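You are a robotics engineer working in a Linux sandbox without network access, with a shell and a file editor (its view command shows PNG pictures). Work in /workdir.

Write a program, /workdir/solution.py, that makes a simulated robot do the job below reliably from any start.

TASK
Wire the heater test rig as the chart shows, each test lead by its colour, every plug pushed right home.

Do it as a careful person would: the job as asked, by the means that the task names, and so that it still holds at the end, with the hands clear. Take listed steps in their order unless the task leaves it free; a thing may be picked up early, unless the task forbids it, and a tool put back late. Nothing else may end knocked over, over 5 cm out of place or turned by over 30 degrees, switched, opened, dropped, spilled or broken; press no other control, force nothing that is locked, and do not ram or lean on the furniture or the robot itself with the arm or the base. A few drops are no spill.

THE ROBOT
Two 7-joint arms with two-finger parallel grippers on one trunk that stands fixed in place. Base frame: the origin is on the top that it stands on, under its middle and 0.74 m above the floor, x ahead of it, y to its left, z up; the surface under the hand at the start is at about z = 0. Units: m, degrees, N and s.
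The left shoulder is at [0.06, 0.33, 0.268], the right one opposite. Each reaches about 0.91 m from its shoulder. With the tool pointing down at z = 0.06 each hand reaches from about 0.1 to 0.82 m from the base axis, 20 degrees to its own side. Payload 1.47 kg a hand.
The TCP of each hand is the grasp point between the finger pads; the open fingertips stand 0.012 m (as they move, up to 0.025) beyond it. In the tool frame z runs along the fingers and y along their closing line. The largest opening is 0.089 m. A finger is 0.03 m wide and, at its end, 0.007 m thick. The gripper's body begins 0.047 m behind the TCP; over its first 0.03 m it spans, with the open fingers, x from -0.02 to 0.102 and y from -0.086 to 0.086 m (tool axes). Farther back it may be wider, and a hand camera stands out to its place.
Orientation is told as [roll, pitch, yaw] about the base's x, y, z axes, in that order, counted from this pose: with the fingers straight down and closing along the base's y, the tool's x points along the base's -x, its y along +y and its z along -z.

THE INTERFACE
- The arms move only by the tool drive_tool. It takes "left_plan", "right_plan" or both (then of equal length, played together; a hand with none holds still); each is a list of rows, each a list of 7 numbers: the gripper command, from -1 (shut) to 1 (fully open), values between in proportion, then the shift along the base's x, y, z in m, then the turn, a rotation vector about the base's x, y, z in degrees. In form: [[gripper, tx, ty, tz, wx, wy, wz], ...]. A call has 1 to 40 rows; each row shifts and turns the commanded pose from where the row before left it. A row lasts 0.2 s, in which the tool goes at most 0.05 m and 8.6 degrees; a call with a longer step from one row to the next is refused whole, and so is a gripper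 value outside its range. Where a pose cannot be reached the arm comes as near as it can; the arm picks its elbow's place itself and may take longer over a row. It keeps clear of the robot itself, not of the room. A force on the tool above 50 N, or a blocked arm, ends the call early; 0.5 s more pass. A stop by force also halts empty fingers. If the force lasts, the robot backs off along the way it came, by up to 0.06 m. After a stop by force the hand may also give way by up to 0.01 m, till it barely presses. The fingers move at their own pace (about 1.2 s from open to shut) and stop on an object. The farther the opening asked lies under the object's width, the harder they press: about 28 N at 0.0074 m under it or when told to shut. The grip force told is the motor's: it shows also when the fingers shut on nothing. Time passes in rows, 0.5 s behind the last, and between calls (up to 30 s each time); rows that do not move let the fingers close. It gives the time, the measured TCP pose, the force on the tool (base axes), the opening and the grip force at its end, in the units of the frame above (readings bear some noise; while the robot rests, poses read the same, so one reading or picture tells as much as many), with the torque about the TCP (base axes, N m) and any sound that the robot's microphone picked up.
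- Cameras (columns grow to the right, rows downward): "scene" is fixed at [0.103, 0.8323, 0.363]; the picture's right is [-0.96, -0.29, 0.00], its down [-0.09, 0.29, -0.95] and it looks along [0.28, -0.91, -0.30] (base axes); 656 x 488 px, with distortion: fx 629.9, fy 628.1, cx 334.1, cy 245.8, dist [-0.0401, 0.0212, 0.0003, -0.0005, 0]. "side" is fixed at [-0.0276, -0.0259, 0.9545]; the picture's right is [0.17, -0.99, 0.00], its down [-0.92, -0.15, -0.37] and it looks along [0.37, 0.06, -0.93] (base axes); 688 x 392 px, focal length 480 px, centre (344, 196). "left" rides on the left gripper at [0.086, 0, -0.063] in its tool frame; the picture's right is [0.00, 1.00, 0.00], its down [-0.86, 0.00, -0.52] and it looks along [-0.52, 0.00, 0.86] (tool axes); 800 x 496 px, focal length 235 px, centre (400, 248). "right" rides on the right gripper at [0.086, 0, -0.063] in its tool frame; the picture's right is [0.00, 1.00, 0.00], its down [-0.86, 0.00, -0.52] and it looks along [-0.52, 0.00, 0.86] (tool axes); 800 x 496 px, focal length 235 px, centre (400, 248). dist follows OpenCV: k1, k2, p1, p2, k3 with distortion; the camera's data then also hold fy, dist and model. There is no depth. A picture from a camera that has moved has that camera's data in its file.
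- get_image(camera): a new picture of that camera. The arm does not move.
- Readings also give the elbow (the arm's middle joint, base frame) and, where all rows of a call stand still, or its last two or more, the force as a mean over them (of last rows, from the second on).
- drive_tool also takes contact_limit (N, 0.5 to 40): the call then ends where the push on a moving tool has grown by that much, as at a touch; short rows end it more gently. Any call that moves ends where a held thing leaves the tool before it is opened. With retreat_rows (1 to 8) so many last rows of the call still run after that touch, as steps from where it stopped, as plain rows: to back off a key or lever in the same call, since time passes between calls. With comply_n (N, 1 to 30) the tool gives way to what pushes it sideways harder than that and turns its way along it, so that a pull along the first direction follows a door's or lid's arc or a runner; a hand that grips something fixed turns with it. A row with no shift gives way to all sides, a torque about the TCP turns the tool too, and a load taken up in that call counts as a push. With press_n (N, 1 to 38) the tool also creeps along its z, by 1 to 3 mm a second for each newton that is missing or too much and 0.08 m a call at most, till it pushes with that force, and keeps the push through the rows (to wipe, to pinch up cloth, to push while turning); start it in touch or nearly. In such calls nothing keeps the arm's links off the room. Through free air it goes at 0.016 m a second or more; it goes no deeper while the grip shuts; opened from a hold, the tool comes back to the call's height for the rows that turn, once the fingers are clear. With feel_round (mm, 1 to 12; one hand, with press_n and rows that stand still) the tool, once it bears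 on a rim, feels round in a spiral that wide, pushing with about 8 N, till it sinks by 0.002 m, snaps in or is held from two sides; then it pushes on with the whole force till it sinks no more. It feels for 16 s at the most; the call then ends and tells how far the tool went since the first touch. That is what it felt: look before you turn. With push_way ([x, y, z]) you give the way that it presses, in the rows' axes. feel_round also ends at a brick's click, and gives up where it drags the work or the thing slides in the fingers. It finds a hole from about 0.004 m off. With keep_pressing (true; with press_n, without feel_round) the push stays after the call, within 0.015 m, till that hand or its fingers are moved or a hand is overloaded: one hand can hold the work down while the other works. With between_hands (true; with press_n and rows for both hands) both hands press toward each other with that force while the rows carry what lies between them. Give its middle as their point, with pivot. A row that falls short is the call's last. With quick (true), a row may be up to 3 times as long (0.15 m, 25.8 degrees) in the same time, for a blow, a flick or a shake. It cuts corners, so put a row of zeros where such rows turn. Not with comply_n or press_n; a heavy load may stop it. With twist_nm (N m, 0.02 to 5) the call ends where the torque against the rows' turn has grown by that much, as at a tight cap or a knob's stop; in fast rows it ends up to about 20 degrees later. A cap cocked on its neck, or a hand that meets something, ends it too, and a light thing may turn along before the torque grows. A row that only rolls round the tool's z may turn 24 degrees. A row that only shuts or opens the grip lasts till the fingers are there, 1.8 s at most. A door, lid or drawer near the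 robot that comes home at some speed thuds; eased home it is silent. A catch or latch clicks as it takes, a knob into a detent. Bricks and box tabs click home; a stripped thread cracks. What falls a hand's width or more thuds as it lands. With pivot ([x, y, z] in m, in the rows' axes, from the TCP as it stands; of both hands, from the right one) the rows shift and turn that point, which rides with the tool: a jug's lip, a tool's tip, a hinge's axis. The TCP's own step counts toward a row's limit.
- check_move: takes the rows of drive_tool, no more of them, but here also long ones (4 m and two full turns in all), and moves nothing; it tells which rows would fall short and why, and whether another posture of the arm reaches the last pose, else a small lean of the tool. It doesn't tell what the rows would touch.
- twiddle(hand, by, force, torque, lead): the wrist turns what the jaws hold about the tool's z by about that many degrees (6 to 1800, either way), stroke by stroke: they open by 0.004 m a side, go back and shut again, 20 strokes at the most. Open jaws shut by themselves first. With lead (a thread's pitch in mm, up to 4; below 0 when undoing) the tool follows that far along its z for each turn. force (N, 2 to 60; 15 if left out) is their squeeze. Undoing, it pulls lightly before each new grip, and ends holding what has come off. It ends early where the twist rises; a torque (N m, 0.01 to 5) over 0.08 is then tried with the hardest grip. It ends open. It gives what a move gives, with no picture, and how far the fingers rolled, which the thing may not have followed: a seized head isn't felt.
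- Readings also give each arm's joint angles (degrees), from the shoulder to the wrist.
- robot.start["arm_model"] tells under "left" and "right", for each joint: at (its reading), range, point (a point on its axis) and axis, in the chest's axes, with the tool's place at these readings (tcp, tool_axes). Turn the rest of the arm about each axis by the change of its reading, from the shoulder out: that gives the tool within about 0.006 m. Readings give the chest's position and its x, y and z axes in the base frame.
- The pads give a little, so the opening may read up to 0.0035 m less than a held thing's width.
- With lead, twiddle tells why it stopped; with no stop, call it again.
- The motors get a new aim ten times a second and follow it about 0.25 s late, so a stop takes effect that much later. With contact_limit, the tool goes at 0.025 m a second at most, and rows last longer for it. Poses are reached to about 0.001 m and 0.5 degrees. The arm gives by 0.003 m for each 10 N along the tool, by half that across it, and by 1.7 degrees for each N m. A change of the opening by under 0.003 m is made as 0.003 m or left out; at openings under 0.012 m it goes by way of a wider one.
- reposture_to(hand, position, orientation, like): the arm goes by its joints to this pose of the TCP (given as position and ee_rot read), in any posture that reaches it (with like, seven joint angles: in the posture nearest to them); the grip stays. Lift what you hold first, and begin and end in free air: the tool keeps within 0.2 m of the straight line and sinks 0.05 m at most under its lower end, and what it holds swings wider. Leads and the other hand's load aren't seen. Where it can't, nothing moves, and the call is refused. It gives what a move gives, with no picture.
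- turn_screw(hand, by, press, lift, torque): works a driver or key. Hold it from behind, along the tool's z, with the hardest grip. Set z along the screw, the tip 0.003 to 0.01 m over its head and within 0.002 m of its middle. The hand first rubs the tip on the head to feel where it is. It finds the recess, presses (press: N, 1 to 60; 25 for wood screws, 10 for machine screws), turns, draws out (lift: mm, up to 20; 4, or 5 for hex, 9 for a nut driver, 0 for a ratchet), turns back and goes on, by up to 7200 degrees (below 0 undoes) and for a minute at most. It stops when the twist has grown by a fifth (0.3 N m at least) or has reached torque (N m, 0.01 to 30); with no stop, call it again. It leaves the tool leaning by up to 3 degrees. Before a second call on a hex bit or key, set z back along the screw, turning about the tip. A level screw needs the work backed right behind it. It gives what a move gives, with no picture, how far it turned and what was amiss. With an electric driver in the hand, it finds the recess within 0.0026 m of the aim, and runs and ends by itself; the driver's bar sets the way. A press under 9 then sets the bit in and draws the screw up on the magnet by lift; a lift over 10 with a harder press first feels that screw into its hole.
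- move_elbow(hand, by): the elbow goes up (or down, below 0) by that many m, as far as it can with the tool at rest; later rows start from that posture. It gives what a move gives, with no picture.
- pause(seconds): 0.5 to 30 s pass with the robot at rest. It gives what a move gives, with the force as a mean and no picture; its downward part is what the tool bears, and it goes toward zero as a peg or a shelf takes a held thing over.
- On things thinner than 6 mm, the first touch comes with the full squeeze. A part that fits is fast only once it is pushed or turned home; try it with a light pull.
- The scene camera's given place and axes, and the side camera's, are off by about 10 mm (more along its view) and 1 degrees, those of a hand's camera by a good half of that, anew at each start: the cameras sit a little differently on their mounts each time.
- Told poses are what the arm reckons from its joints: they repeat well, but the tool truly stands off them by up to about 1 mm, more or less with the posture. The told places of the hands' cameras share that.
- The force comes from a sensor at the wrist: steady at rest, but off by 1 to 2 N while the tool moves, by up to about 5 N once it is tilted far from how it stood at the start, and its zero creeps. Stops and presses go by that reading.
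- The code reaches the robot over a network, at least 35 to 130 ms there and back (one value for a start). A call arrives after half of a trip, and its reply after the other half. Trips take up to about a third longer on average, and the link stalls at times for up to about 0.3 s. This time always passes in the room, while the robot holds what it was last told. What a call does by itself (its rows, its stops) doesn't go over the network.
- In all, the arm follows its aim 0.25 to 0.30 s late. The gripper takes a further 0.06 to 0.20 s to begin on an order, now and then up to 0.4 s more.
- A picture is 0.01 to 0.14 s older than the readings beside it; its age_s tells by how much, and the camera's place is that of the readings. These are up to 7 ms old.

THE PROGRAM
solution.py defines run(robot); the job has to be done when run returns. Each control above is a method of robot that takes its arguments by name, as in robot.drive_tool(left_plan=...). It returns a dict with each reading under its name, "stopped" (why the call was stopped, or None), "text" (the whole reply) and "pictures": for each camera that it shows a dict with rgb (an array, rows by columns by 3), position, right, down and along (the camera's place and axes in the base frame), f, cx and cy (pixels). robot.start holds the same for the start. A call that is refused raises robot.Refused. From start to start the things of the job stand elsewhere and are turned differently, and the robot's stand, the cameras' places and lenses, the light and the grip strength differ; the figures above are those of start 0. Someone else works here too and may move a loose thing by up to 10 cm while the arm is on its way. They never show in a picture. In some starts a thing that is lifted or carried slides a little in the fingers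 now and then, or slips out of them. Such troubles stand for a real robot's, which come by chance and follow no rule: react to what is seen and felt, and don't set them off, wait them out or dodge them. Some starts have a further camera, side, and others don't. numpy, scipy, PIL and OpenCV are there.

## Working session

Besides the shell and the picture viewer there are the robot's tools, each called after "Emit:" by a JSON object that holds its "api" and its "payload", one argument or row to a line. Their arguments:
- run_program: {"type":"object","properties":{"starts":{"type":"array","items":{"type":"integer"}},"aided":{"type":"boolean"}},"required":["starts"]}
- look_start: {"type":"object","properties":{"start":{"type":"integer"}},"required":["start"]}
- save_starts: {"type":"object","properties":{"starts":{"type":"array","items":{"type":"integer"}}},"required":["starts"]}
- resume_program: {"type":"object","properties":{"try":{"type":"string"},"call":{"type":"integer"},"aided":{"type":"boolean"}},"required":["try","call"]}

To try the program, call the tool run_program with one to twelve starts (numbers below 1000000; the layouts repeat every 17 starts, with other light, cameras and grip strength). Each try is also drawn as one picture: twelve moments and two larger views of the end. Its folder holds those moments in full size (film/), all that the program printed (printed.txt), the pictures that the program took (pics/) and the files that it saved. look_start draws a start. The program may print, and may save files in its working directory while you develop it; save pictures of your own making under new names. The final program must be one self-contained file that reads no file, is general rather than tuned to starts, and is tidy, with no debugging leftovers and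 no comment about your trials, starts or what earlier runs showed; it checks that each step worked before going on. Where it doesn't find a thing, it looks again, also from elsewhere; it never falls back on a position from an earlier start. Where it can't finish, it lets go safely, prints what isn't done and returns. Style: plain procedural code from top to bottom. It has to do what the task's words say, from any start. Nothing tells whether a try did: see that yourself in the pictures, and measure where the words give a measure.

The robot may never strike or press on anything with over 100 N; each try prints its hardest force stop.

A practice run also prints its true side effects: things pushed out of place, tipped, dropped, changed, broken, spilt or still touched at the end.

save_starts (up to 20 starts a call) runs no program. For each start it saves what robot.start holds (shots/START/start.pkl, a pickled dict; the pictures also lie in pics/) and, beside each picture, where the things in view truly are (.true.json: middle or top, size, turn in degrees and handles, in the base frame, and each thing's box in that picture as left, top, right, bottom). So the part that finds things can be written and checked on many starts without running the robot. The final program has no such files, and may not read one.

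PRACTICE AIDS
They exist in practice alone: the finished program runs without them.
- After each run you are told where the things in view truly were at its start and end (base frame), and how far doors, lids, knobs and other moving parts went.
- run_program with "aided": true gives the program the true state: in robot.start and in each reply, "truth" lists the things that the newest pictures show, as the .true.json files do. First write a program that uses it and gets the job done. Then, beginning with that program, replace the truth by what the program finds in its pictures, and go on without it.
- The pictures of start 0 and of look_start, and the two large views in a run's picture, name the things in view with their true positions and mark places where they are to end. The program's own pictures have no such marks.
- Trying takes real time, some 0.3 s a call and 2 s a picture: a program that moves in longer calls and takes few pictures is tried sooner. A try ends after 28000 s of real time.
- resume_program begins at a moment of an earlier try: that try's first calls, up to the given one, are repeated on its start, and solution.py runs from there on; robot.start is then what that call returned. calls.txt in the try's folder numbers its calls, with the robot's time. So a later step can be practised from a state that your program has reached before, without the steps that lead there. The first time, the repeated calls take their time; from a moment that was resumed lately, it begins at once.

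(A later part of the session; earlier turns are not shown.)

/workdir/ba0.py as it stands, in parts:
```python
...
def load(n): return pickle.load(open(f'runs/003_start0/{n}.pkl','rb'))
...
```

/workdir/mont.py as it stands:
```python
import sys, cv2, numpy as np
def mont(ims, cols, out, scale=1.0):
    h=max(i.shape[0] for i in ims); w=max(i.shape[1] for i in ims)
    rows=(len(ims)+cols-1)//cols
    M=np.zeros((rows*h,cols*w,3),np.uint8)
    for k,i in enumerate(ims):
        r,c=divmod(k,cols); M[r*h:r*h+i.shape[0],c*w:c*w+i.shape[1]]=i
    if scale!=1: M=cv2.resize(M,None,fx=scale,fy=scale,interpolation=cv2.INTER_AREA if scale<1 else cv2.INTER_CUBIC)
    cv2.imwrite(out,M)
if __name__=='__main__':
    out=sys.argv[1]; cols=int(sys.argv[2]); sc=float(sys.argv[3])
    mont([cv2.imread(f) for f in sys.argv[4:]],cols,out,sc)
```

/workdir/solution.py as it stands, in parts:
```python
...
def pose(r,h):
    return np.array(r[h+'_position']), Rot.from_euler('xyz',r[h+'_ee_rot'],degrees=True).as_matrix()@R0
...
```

Emit:
{"api": "run_program", "payload": {
  "starts": [0],
  "aided": true
}}

```text
start 0: the program ran to its end; ended at 33 s after 35 calls; force stops 0; side effects: none; picture: runs/004_start0/film.png
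truly, at the start (base frame, m): white test lead middle [0.363, 0.032, 0.003]; white banana plug middle [0.395, 0.219, 0.006], turned 13.0 degrees; white banana plug middle [0.329, -0.154, 0.006], turned 112.0 degrees; brown test lead middle [0.318, 0.034, 0.003]; brown banana plug middle [0.344, 0.221, 0.006], turned 145.0 degrees; brown banana plug middle [0.295, -0.154, 0.006], turned 10.0 degrees; blue test lead middle [0.328, -0.048, 0.003]; blue banana plug middle [0.353, 0.139, 0.006], turned 41.0 degrees; blue banana plug middle [0.302, -0.236, 0.006], turned 131.0 degrees; yellow test lead middle [0.287, 0.14, 0.003]; yellow banana plug middle [0.323, 0.325, 0.006], turned 147.0 degrees; yellow banana plug middle [0.253, -0.046, 0.006], turned 15.0 degrees; red test lead middle [0.178, 0.103, 0.003]; red banana plug middle [0.215, 0.289, 0.006], turned 12.0 degrees; red banana plug middle [0.139, -0.082, 0.006], turned 137.0 degrees; wiring chart middle [0.608, -0.022, 0.133], turned -96.0 degrees
truly, at the end (base frame, m): white test lead middle [0.363, 0.032, 0.003]; white banana plug middle [0.395, 0.219, 0.006], turned 13.0 degrees; white banana plug middle [0.329, -0.154, 0.006], turned 112.0 degrees; brown test lead middle [0.318, 0.034, 0.003]; brown banana plug middle [0.344, 0.221, 0.006], turned 145.0 degrees; brown banana plug middle [0.295, -0.154, 0.006], turned 10.0 degrees; blue test lead middle [0.328, -0.048, 0.003]; blue banana plug middle [0.353, 0.139, 0.006], turned 41.0 degrees; blue banana plug middle [0.302, -0.236, 0.006], turned 131.0 degrees; yellow test lead middle [0.229, -0.051, 0.01]; yellow banana plug middle [0.382, -0.053, 0.032], turned -130.0 degrees; yellow banana plug middle [0.222, -0.161, 0.006], turned -134.0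 degrees; red test lead middle [0.178, 0.103, 0.003]; red banana plug middle [0.215, 0.289, 0.006], turned 12.0 degrees; red banana plug middle [0.139, -0.082, 0.006], turned 137.0 degrees; wiring chart middle [0.608, -0.022, 0.133], turned -96.0 degrees
]
left_elbow: [0.2851, 0.3212, 0.463]
right_position: [0.4416, -0.1382, 0.2945]
right_ee_rot: [0.1, 0.0, -0.1]
right_wrist_force: [-0.1, -0.1, -0.1]
right_mean force: [0.08, 0.02, 0.02]
right_moment: [0.02, -0.02, 0.0]
right_finger_gap: 0.0888
right_grasp_force: 0.1
right_joint angles: [73.3, -13.9, -41.9, 116.6, -9.6, 74.0, -145.1]
right_elbow: [0.0839, -0.3711, 0.562]
left joints allow a turn about the tool's z of: [80.0, -280.0]
the left tool went since the first touch: [0.0103, -0.0017, 0.0004]
chest position: [0.0, -0.0002, 0.268]
chest axes: [[1.0, 0.0, 0.0], [0.0, 1.0, 0.0], [0.0, 0.0, 1.0]]
heard: snap
stopped in row 3 (left hand): it sank and bears again, or is held from two sides; the commanded pose is now the measured one
depth -0.016258873609237685 0.0021770962385993593 0.00020000000000000573
snap h [[0.382, -0.052, 0.033], [0.23, -0.153, 0.006]]
depth -0.016258873609237685 0.0021770962385993593 0.00020000000000000573 [-2.61, -0.18, 0.26] [0.0, -0.1, 0.03] 0.0116 None
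depth -0.016258873609237685 0.0021770962385993593 0.00020000000000000573 [-6.25, 1.6, 1.81] [0.03, -0.1, 0.07] 0.0116 None
depth -0.01614618757937463 0.0022625471524253763 0.00020000000000000573 [-8.71, 3.68, 3.2] [0.05, -0.15, 0.09] 0.0116 None
depth -0.01614618757937463 0.0022625471524253763 0.00020000000000000573 [-10.13, 3.5, 3.36] [0.05, -0.15, 0.12] 0.0116 None
depth -0.016047119107530105 0.0022489295944068516 0.00010000000000000286 [-13.53, 5.35, 4.87] [0.09, -0.08, 0.14] 0.0116 None
depth -0.015934433077666996 0.002334380508232854 0.00010000000000000286 [-15.75, 7.56, 6.34] [0.14, 0.01, 0.17] 0.0116 None
depth -0.01583536460582247 0.0023207629502143296 0.00010000000000000286 [-17.2, 7.67, 6.7] [0.15, 0.01, 0.18] 0.0116 None
depth -0.01583536460582247 0.0023207629502143296 0.0 [-18.35, 7.56, 6.93] [0.12, 0.06, 0.2] 0.0116 None
snap i [[0.382, -0.052, 0.033], [0.222, -0.161, 0.006]]
open t 29.8 real 3.1 [0.3781, -0.057, 0.0523] [-0.6, -0.6, -8.2] F [-14.1, -4.9, -0.7] gap 0.0252 0.0 None [0.08, -0.17, 0.1] []
snap j [[0.382, -0.053, 0.032], [0.222, -0.161, 0.006]]
up t 30.8 real 1.4 [0.3804, -0.0465, 0.087] [0.5, 0.7, -7.5] F [-11.2, 1.9, -7.9] gap 0.0264 0.0 None [0.03, 0.35, -0.02] []
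snap k [[0.382, -0.053, 0.032], [0.222, -0.161, 0.006]]
up t 32.5 real 2.0 [0.286, -0.0529, 0.2584] [-0.4, -0.9, -7.2] F [0.3, 0.2, -0.3] gap 0.0264 0.1 None [-0.03, 0.03, 0.0] []
snap l [[0.382, -0.053, 0.032], [0.222, -0.161, 0.006]]
snap l2 [[0.382, -0.053, 0.032], [0.222, -0.161, 0.006]]
```

```bash
cd /workdir; head -22 runs/004_start0/printed.txt | cut -c1-250; python3 - <<'E'
import cv2,numpy as np,pickle
from mont import mont
L=lambda n: pickle.load(open(f'runs/004_start0/{n}.pkl','rb'))['pic']['rgb'][...,::-1]
mont([cv2.resize(L(n)[::-1,::-1][60:400,250:550],None,fx=1.6,fy=1.6,interpolation=cv2.INTER_CUBIC) for n in 'bcdfgijk'],4,'v/a.png',1)
mont([L('e2'),L('l2'),L('e')[::-1,::-1],L('l')[::-1,::-1]],2,'v/b.png',1.1)
E
```

```text
above t 2.6 real 3.3 [0.3213, 0.3197, 0.0694] [0.4, 0.1, 78.1] F [-0.3, 0.0, -0.1] gap 0.0288 0.0 None [-0.01, -0.05, 0.0] []
snap a [[0.323, 0.325, 0.006], [0.253, -0.046, 0.006]]
low t 3.5 real 1.0 [0.322, 0.3188, 0.0347] [-0.1, -0.1, 78.0] F [-0.3, -0.1, -0.1] gap 0.0288 0.0 None [0.02, -0.04, 0.0] []
down t 4.8 real 2.0 [0.3223, 0.3198, 0.0261] [-0.3, 0.0, 77.9] F [-0.1, -0.1, 0.1] gap 0.0288 0.0 None [0.02, -0.03, -0.01] []
snap b [[0.323, 0.325, 0.006], [0.253, -0.046, 0.006]]
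shut t 6.2 real 1.8 [0.3215, 0.3185, 0.0259] [-0.3, 0.0, 77.9] F [-0.1, 0.0, 0.2] gap 0.0116 28.3 None [0.0, -0.02, -0.01] []
snap c [[0.323, 0.324, 0.006], [0.253, -0.047, 0.006]]
lift t 7.2 real 4.8 [0.3223, 0.3197, 0.0995] [0.2, 0.0, 78.0] F [0.3, -0.2, 0.0] gap 0.0116 28.1 None [0.02, 0.03, 0.0] []
snap d [[0.323, 0.325, 0.08], [0.255, -0.034, 0.006]]
carry t 10.5 real 8.2 [0.315, -0.0408, 0.1025] [0.3, -0.2, -7.4] F [0.2, 0.1, -0.1] gap 0.0116 27.8 None [-0.01, 0.0, -0.02] []
snap e [[0.32, -0.041, 0.082], [0.246, -0.133, 0.006]]
snap e2 [[0.32, -0.041, 0.082], [0.246, -0.134, 0.006]]
front t 12.0 real 5.9 [0.3482, -0.0457, 0.0527] [0.0, 0.1, -7.9] F [0.0, -0.1, -0.2] gap 0.0116 27.7 None [0.02, -0.01, -0.01] []
front t 12.8 real 3.2 [0.3546, -0.0461, 0.052] [0.1, 0.2, -7.9] F [0.0, -0.2, -0.2] gap 0.0116 27.9 None [0.03, -0.02, -0.02] []
snap f [[0.36, -0.047, 0.032], [0.246, -0.133, 0.006]]
touch t 14.8 real 6.4 [0.3623, -0.0473, 0.0527] [0.0, 0.2, -8.0] F [-0.6, -0.3, -0.3] gap 0.0116 27.9 stopped in row 7 (left hand): the force on the tool changed by as much as was asked; the commanded pose now lies on the row's line, as far along as 
snap g [[0.368, -0.048, 0.033], [0.244, -0.135, 0.006]]
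depth -0.03190283632440411 -1.2979231899850775e-05 0.0
time_s: 18.5
left_position: [0.3775, -0.0516, 0.0529]
left_ee_rot: [-0.2, 2.0, -8.2]
left_wrist_force: [-1.1, 0.1, 0.3]
```

View /workdir/v/a.png

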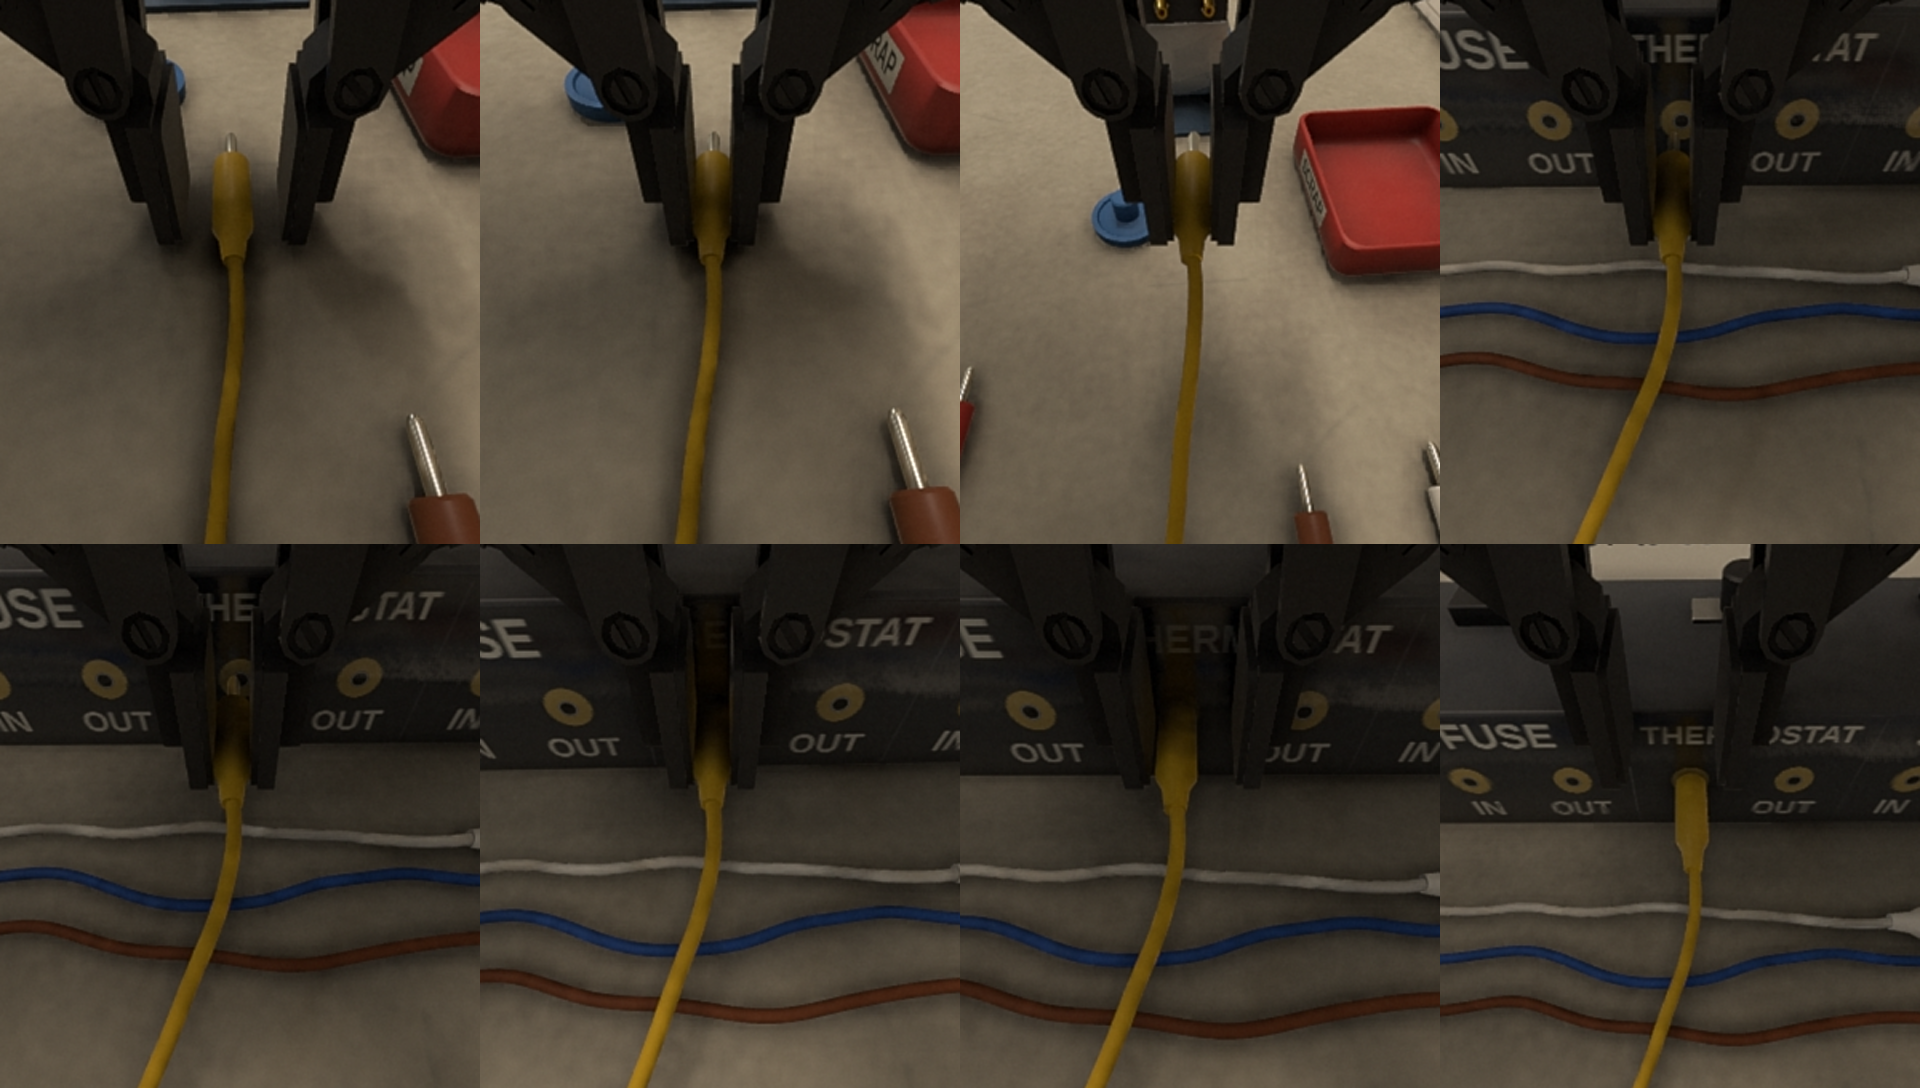

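View /workdir/v/b.png

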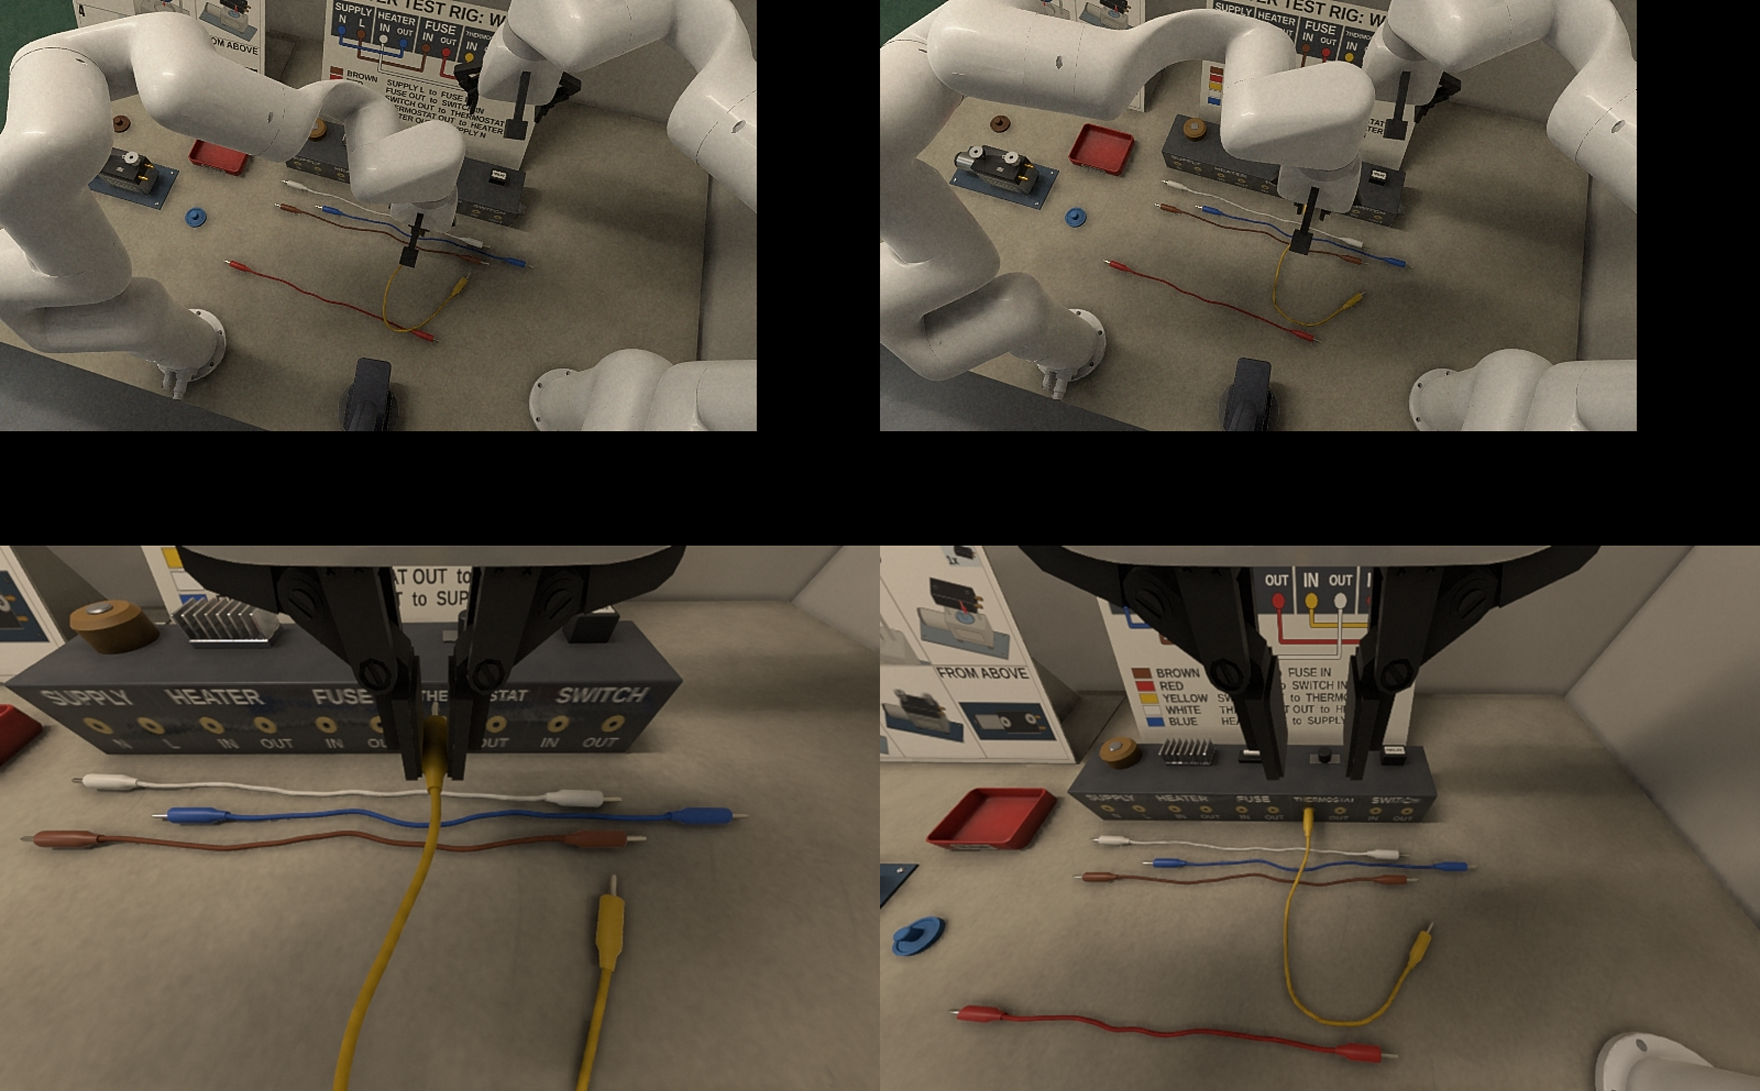

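```bash
cd /workdir; mkdir -p src; cat > src/00_head.py <<'E'
"""Wires the heater test rig: reads the chart, then plugs each test lead in, end by end."""
import cv2
import numpy as np
from scipy import ndimage
from scipy.optimize import least_squares
from scipy.spatial.transform import Rotation

HANDS = {"left": 1, "right": -1}
FINGERS_DOWN = np.diag([-1.0, 1.0, -1.0])
FULL_GAP = 0.0888
TIP_REACH = 0.0248      # nearly shut fingertips stand this far beyond the TCP
E
cat > src/10_motion.py <<'E'


# ---------------------------------------------------------------- moving the arms
# A pose is [x, y, z, yaw, pitch, roll]. Its yaw is counted on through whole turns,
# so that it also tells how far the wrist is wound.

def unit(degrees):
    return np.array([np.cos(np.radians(degrees)), np.sin(np.radians(degrees))])


def bearing(vector):
    return np.degrees(np.arctan2(vector[1], vector[0]))


def wrap(degrees):
    return (degrees + 180.0) % 360.0 - 180.0


def axes_of(pose):
    return Rotation.from_euler("ZYX", pose[3:], degrees=True).as_matrix() @ FINGERS_DOWN


def shoulder(job, hand):
    return np.array(job["robot"].start["arm_model"][hand]["point"][0][:2])


def winding(job, hand, xy, yaw):
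    """How far the wrist is wound: 180 is the middle of its range, 0 and 360 are its ends."""
    return yaw - bearing(np.asarray(xy[:2]) - shoulder(job, hand))


def measured(job, hand):
    reply = job["reply"]
    position = reply[hand + "_position"]
    roll, pitch, yaw = reply[hand + "_ee_rot"]
    sense = np.sign(job["robot"].start["arm_model"][hand]["axis"][6][2])
    wound = 180.0 + sense * reply[hand + "_joint angles"][6]
    yaw += 360.0 * round((wound - winding(job, hand, position, yaw)) / 360.0)
    return np.array([*position, yaw, pitch, roll])


def wound_yaw(job, hand, xy, yaw):
    """That yaw with as many whole turns as keep the wrist within its range."""
    usual = 180.0 - 20.0 * HANDS[hand]
    return yaw + 360.0 * round((usual - winding(job, hand, xy, yaw)) / 360.0)


def rows_through(start, poses, gap, step, turn):
    grip = float(np.clip(2.0 * gap / FULL_GAP - 1.0, -1.0, 1.0))
    rows = []
    for goal in poses:
        change = np.asarray(goal, float) - start
        count = int(max(1, np.ceil(np.linalg.norm(change[:3]) / step), np.ceil(np.linalg.norm(change[3:]) / turn)))
        for k in range(count):
            before, after = start + change * k / count, start + change * (k + 1) / count
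            spin = Rotation.from_matrix(axes_of(after) @ axes_of(before).T).as_rotvec(degrees=True)
            rows.append([grip, *(change[:3] / count).tolist(), *spin.tolist()])
        start = start + change
    return rows


def drive(job, hand, rows, **options):
    job["reply"] = job["robot"].drive_tool(**{hand + "_plan": rows}, **options)
    trace(job, hand, rows, options)
    return job["reply"]


def move(job, hand, poses, gap=None, step=0.04, **options):
    """Goes through the poses along straight lines. Tells whether the hand got there."""
    if gap is not None:
        job["gap"][hand] = gap
    rows = rows_through(job["aim"][hand], poses, job["gap"][hand], step, 7.5)
    stopped = None
    for first in range(0, len(rows), 40):
        stopped = drive(job, hand, rows[first:first + 40], **options)["stopped"]
        if stopped:
            break
    goal, now = np.array(poses[-1], float), measured(job, hand)
    arrived = not stopped and np.linalg.norm(now[:3] - goal[:3]) < 0.003 and np.abs(now[3:] - goal[3:]).max() < 2.0
    job["aim"][hand] = goal if arrived else now
    return arrived


def park(job, hand):
    """Lifts the hand clear and takes it high up in front of its own shoulder."""
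    xy = shoulder(job, hand) + [0.28, 0.0]
    rest = np.array([*xy, 0.50, wound_yaw(job, hand, xy, 50.0 * HANDS[hand]), 0.0, 0.0])
    up = job["aim"][hand].copy()
    up[2] = max(up[2], 0.30)
    move(job, hand, [up, rest])
E
cat > src/dbg.py <<'E'


def trace(job, hand, rows, options):
    r = job["reply"]
    print("  ", r["time_s"], hand[0], len(rows), r[hand + "_position"], r[hand + "_ee_rot"], "F", r[hand + "_wrist_force"], "gap", r[hand + "_finger_gap"],
          "el", np.round(r[hand + "_elbow"], 2).tolist(), "q", np.round(r[hand + "_joint angles"]).astype(int).tolist(), options or "", r.get("heard", ""), (r["stopped"] or "")[:110])
E
cat src/00_head.py src/dbg.py src/10_motion.py > solution.py; cat >> solution.py <<'E'

def run(robot):
    job = {"robot": robot, "reply": robot.start, "gap": {h: FULL_GAP for h in HANDS}}
    job["aim"] = {h: measured(job, h) for h in HANDS}
    park(job, "right")
    for hand in HANDS:
        xy = [0.24, 0.0] if hand == "left" else [0.24, -0.05]
        print(move(job, hand, [[*xy, 0.2, wound_yaw(job, hand, xy, 0), -20, 0]]))
        robot.get_image(camera=hand)
        print(move(job, hand, [[*xy, 0.26, wound_yaw(job, hand, xy, 0), -45, 0]]))
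        robot.get_image(camera=hand)
        print(move(job, hand, [[0.27, xy[1], 0.25, wound_yaw(job, hand, xy, 0), 0, 0]]))
        robot.get_image(camera=hand)
        park(job, hand)
E
```

```text
(no output)
```

Emit:
{"api": "run_program", "payload": {
  "starts": [1,2,3,4,5,6,7,8,9,10,11,15],
  "aided": true
}}

```text
start 1: the program ran to its end; ended at 27 s after 16 calls; force stops 0; side effects: none; picture: runs/005_start1/film.png
truly, at the start (base frame, m): white test lead middle [0.326, -0.192, 0.003]; white banana plug middle [0.351, -0.005, 0.006], turned 15.0 degrees; white banana plug middle [0.3, -0.379, 0.006], turned 114.0 degrees; brown test lead middle [0.309, -0.086, 0.003]; brown banana plug middle [0.344, 0.099, 0.006], turned 139.0 degrees; brown banana plug middle [0.275, -0.272, 0.006], turned 9.0 degrees; blue test lead middle [0.245, -0.234, 0.003]; blue banana plug middle [0.281, -0.049, 0.006], turned 30.0 degrees; blue banana plug middle [0.208, -0.42, 0.006], turned 134.0 degrees; yellow test lead middle [0.212, -0.045, 0.003]; yellow banana plug middle [0.201, 0.143, 0.006], turned 149.0 degrees; yellow banana plug middle [0.223, -0.234, 0.006], turned 9.0 degrees; red test lead middle [0.19, -0.046, 0.004]; red banana plug middle [0.247, 0.134, 0.006], turned 164.0 degrees; red banana plug middle [0.152, -0.23, 0.006], turned -5.0 degrees; wiring chart middle [0.594, -0.192, 0.133], turned -98.0 degrees
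truly, at the end (base frame, m): white test lead middle [0.326, -0.192, 0.003]; white banana plug middle [0.351, -0.005, 0.006], turned 15.0 degrees; white banana plug middle [0.3, -0.379, 0.006], turned 114.0 degrees; brown test lead middle [0.309, -0.086, 0.003]; brown banana plug middle [0.344, 0.099, 0.006], turned 139.0 degrees; brown banana plug middle [0.275, -0.272, 0.006], turned 9.0 degrees; blue test lead middle [0.245, -0.234, 0.003]; blue banana plug middle [0.281, -0.049, 0.006], turned 30.0 degrees; blue banana plug middle [0.208, -0.42, 0.006], turned 134.0 degrees; yellow test lead middle [0.212, -0.045, 0.003]; yellow banana plug middle [0.201, 0.143, 0.006], turned 149.0 degrees; yellow banana plug middle [0.223, -0.234, 0.006], turned 9.0 degrees; red test lead middle [0.19, -0.046, 0.004]; red banana plug middle [0.247, 0.134, 0.006], turned 164.0 degrees; red banana plug middle [0.152, -0.23, 0.006], turned -5.0 degrees; knurled nut middle [0.345, 0.322, 0.091], turned -98.0 degrees
   8.6 r 40 [0.345, -0.3379, 0.4877] [0.2, -0.1, -72.1] F [-0.1, -0.4, 0.1] gap 0.0887 el [-0.03, -0.35, 0.55] q [7, -28, -5, 99, -3, 108, -106]   
   9.8 r 3 [0.339, -0.3287, 0.5001] [0.1, -0.2, -49.8] F [-0.2, 0.0, 0.2] gap 0.0887 el [-0.03, -0.36, 0.55] q [13, -28, -7, 97, -4, 111, -125]   
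   11.4 l 5 [0.2401, -0.0003, 0.2007] [0.1, -20.1, 0.0] F [-0.3, -0.3, -0.4] gap 0.0887 el [0.01, 0.37, 0.56] q [52, -22, 17, 146, -16, 49, -101]   
True
   12.8 l 4 [0.2393, -0.0, 0.2609] [0.0, -45.2, 0.0] F [-1.1, -0.2, -0.7] gap 0.0887 el [-0.04, 0.39, 0.54] q [48, -31, 32, 147, -35, 55, -83]   
True
   14.7 l 6 [0.2693, -0.001, 0.2508] [-0.2, -0.1, -0.2] F [-0.1, 0.0, -0.1] gap 0.0887 el [0.04, 0.35, 0.56] q [54, -16, 3, 130, 1, 66, -123]   
True
   17.7 l 12 [0.3399, 0.3304, 0.5004] [-0.1, 0.0, 49.8] F [0.0, 0.1, -0.2] gap 0.0887 el [-0.02, 0.4, 0.55] q [33, -30, -18, 96, -10, 112, -117]   
   20.5 r 11 [0.2382, -0.0484, 0.1989] [-0.2, -20.0, -0.1] F [0.0, -0.4, 0.0] gap 0.0887 el [-0.07, -0.39, 0.53] q [35, -37, 32, 155, 1, 49, -118]   
True
   21.9 r 4 [0.2385, -0.0487, 0.2594] [-0.1, -45.0, 0.0] F [-0.1, -0.1, 0.1] gap 0.0887 el [-0.14, -0.41, 0.47] q [32, -54, 45, 157, -9, 48, -106]   
True
   23.8 r 6 [0.269, -0.0482, 0.2494] [0.0, 0.0, 0.1] F [-0.1, -0.1, -0.1] gap 0.0887 el [-0.01, -0.36, 0.55] q [34, -25, 17, 137, 8, 68, -134]   
True
   26.7 r 11 [0.3385, -0.3292, 0.4989] [0.2, -0.1, -50.1] F [0.0, 0.1, -0.1] gap 0.0887 el [-0.03, -0.36, 0.55] q [13, -28, -8, 97, -4, 111, -125]

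start 2: the program ran to its end; ended at 23 s after 15 calls; force stops 0; side effects: none; picture: runs/005_start2/film.png
truly, at the start (base frame, m): white test lead middle [0.369, -0.088, 0.003]; white banana plug middle [0.325, 0.095, 0.006], turned 36.0 degrees; white banana plug middle [0.412, -0.273, 0.006], turned 135.0 degrees; brown test lead middle [0.322, 0.002, 0.003]; brown banana plug middle [0.302, 0.19, 0.006], turned 156.0 degrees; brown banana plug middle [0.344, -0.186, 0.006], turned 26.0 degrees; blue test lead middle [0.283, -0.018, 0.003]; blue banana plug middle [0.256, 0.169, 0.006], turned 56.0 degrees; blue banana plug middle [0.308, -0.206, 0.006], turned 146.0 degrees; yellow test lead middle [0.255, 0.095, 0.003]; yellow banana plug middle [0.231, 0.282, 0.006], turned 165.0 degrees; yellow banana plug middle [0.282, -0.093, 0.006], turned 33.0 degrees; red test lead middle [0.186, -0.091, 0.003]; red banana plug middle [0.184, 0.098, 0.006], turned 24.0 degrees; red banana plug middle [0.186, -0.28, 0.006], turned 149.0 degrees; scrap tray middle [0.349, 0.372, 0.013], turned -82.0 degrees
truly, at the end (base frame, m): white test lead middle [0.369, -0.088, 0.003]; white banana plug middle [0.325, 0.095, 0.006], turned 36.0 degrees; white banana plug middle [0.412, -0.273, 0.006], turned 135.0 degrees; brown test lead middle [0.322, 0.002, 0.003]; brown banana plug middle [0.302, 0.19, 0.006], turned 156.0 degrees; brown banana plug middle [0.344, -0.186, 0.006], turned 26.0 degrees; blue test lead middle [0.283, -0.018, 0.003]; blue banana plug middle [0.256, 0.169, 0.006], turned 56.0 degrees; blue banana plug middle [0.308, -0.206, 0.006], turned 146.0 degrees; yellow test lead middle [0.255, 0.095, 0.003]; yellow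 banana plug middle [0.231, 0.282, 0.006], turned 165.0 degrees; yellow banana plug middle [0.282, -0.093, 0.006], turned 33.0 degrees; red test lead middle [0.186, -0.091, 0.003]; red banana plug middle [0.184, 0.098, 0.006], turned 24.0 degrees; red banana plug middle [0.186, -0.28, 0.006], turned 149.0 degrees; knurled nut middle [0.232, 0.468, 0.091], turned -82.0 degrees
   2.3 r 8 [0.34, -0.3301, 0.4999] [0.1, 0.2, -49.9] F [-0.1, 0.0, 0.2] gap 0.0888 el [-0.01, -0.42, 0.54] q [40, -31, -22, 96, -12, 113, -114]   
   4.3 l 7 [0.2396, 0.0001, 0.2] [0.0, -20.0, 0.2] F [0.1, 0.2, 0.2] gap 0.0888 el [0.01, 0.37, 0.56] q [55, -22, 15, 146, -17, 49, -100]   
True
   5.9 l 4 [0.2406, 0.0006, 0.2605] [-0.1, -45.0, 0.1] F [0.1, -0.1, -0.1] gap 0.0888 el [-0.03, 0.4, 0.54] q [50, -30, 30, 147, -37, 55, -82]   
True
   8.0 l 6 [0.27, -0.0002, 0.2506] [-0.1, -0.1, -0.1] F [0.2, -0.1, 0.3] gap 0.0888 el [0.04, 0.35, 0.56] q [56, -16, 1, 130, 0, 66, -123]   
True
   11.2 l 12 [0.3399, 0.3311, 0.5001] [0.0, 0.4, 49.9] F [0.0, 0.2, 0.1] gap 0.0888 el [-0.02, 0.4, 0.55] q [35, -30, -20, 96, -10, 112, -116]   
   14.9 r 11 [0.2409, -0.0496, 0.2003] [0.1, -19.9, -0.1] F [0.0, 0.1, 0.0] gap 0.0888 el [-0.01, -0.42, 0.54] q [58, -32, 9, 154, -17, 50, -104]   
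True
   17.3 r 4 [0.2401, -0.0497, 0.2593] [0.0, -45.0, 0.1] F [0.5, 0.5, 0.4] gap 0.0888 el [-0.05, -0.44, 0.52] q [54, -42, 26, 156, -33, 55, -87]   
True
   19.4 r 6 [0.2703, -0.0498, 0.2495] [0.3, 0.0, 0.1] F [-0.1, 0.1, 0.0] gap 0.0888 el [0.03, -0.4, 0.56] q [60, -24, -6, 137, -3, 67, -125]   
True
   22.4 r 11 [0.34, -0.3299, 0.4989] [0.2, 0.0, -49.9] F [0.1, 0.5, 0.1] gap 0.0888 el [-0.01, -0.42, 0.54] q [40, -32, -22, 96, -12, 113, -114]

start 3: the program ran to its end; ended at 23 s after 15 calls; force stops 0; side effects: none; picture: runs/005_start3/film.png
truly, at the start (base frame, m): white test lead middle [0.37, 0.047, 0.003]; white banana plug middle [0.359, 0.236, 0.006], turned 26.0 degrees; white banana plug middle [0.379, -0.142, 0.006], turned 125.0 degrees; brown test lead middle [0.322, -0.093, 0.003]; brown banana plug middle [0.312, 0.093, 0.006], turned 9.0 degrees; brown banana plug middle [0.339, -0.28, 0.006], turned 2.0 degrees; blue test lead middle [0.284, -0.079, 0.003]; blue banana plug middle [0.272, 0.11, 0.006], turned 45.0 degrees; blue banana plug middle [0.293, -0.267, 0.006], turned 148.0 degrees; yellow test lead middle [0.219, 0.041, 0.003]; yellow banana plug middle [0.168, 0.223, 0.006], turned 174.0 degrees; yellow banana plug middle [0.272, -0.141, 0.006], turned 41.0 degrees; red test lead middle [0.322, -0.007, 0.004]; red banana plug middle [0.331, 0.181, 0.006], turned 8.0 degrees; red banana plug middle [0.306, -0.196, 0.006], turned -169.0 degrees; wiring chart middle [0.614, 0.029, 0.133], turned -86.0 degrees
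truly, at the end (base frame, m): white test lead middle [0.37, 0.047, 0.003]; white banana plug middle [0.359, 0.236, 0.006], turned 26.0 degrees; white banana plug middle [0.379, -0.142, 0.006], turned 125.0 degrees; brown test lead middle [0.322, -0.093, 0.003]; brown banana plug middle [0.312, 0.093, 0.006], turned 9.0 degrees; brown banana plug middle [0.339, -0.28, 0.006], turned 2.0 degrees; blue test lead middle [0.284, -0.079, 0.003]; blue banana plug middle [0.272, 0.11, 0.006], turned 45.0 degrees; blue banana plug middle [0.293, -0.267, 0.006], turned 148.0 degrees; yellow test lead middle [0.219, 0.041, 0.003]; yellow banana plug middle [0.168, 0.223, 0.006], turned 174.0 degrees; yellow banana plug middle [0.272, -0.141, 0.006], turned 41.0 degrees; red test lead middle [0.322, -0.007, 0.004]; red banana plug middle [0.331, 0.181, 0.006], turned 8.0 degrees; red banana plug middle [0.306, -0.196, 0.006], turned -169.0 degrees; knurled nut middle [0.273, 0.471, 0.091], turned -86.0 degrees
   3.0 r 8 [0.3404, -0.3293, 0.5] [0.0, 0.1, -50.1] F [-0.1, 0.0, -0.2] gap 0.0888 el [-0.01, -0.42, 0.54] q [41, -31, -22, 96, -12, 113, -113]   
   5.2 l 7 [0.2402, 0.0004, 0.1996] [-0.1, -19.9, 0.1] F [0.5, 0.1, 0.6] gap 0.0888 el [0.02, 0.38, 0.56] q [56, -22, 13, 146, -18, 49, -100]   
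True
   6.8 l 4 [0.2399, -0.0001, 0.2606] [-0.1, -44.8, 0.0] F [1.2, -0.6, 0.5] gap 0.0888 el [-0.02, 0.4, 0.55] q [52, -30, 28, 147, -38, 56, -81]   
True
   8.7 l 6 [0.2705, 0.0001, 0.2504] [-0.2, 0.0, -0.2] F [0.0, 0.1, 0.1] gap 0.0888 el [0.04, 0.36, 0.56] q [58, -16, 0, 130, 0, 66, -123]   
True
   12.0 l 12 [0.3398, 0.3313, 0.4998] [-0.2, 0.1, 49.9] F [-0.3, 0.3, 0.1] gap 0.0888 el [-0.02, 0.41, 0.55] q [36, -31, -20, 96, -11, 112, -116]   
   15.6 r 11 [0.2398, -0.0492, 0.2] [0.1, -20.2, 0.0] F [-0.4, -0.1, -0.1] gap 0.0888 el [-0.0, -0.42, 0.54] q [60, -32, 7, 154, -19, 51, -102]   
True
   17.9 r 4 [0.2406, -0.0492, 0.2592] [0.0, -44.9, 0.1] F [-0.4, 0.0, -0.1] gap 0.0888 el [-0.04, -0.45, 0.52] q [56, -41, 24, 155, -35, 56, -86]   
True
   19.8 r 6 [0.2707, -0.0497, 0.2498] [0.3, 0.2, 0.2] F [-0.1, -0.6, 0.2] gap 0.0888 el [0.03, -0.4, 0.56] q [62, -24, -8, 137, -3, 67, -124]   
True
   22.7 r 11 [0.3401, -0.3299, 0.4991] [0.0, -0.1, -50.1] F [-0.3, 0.2, 0.0] gap 0.0888 el [-0.01, -0.42, 0.54] q [41, -32, -22, 96, -12, 113, -113]

start 4: the program ran to its end; ended at 28 s after 16 calls; force stops 0; side effects: none; picture: runs/005_start4/film.png
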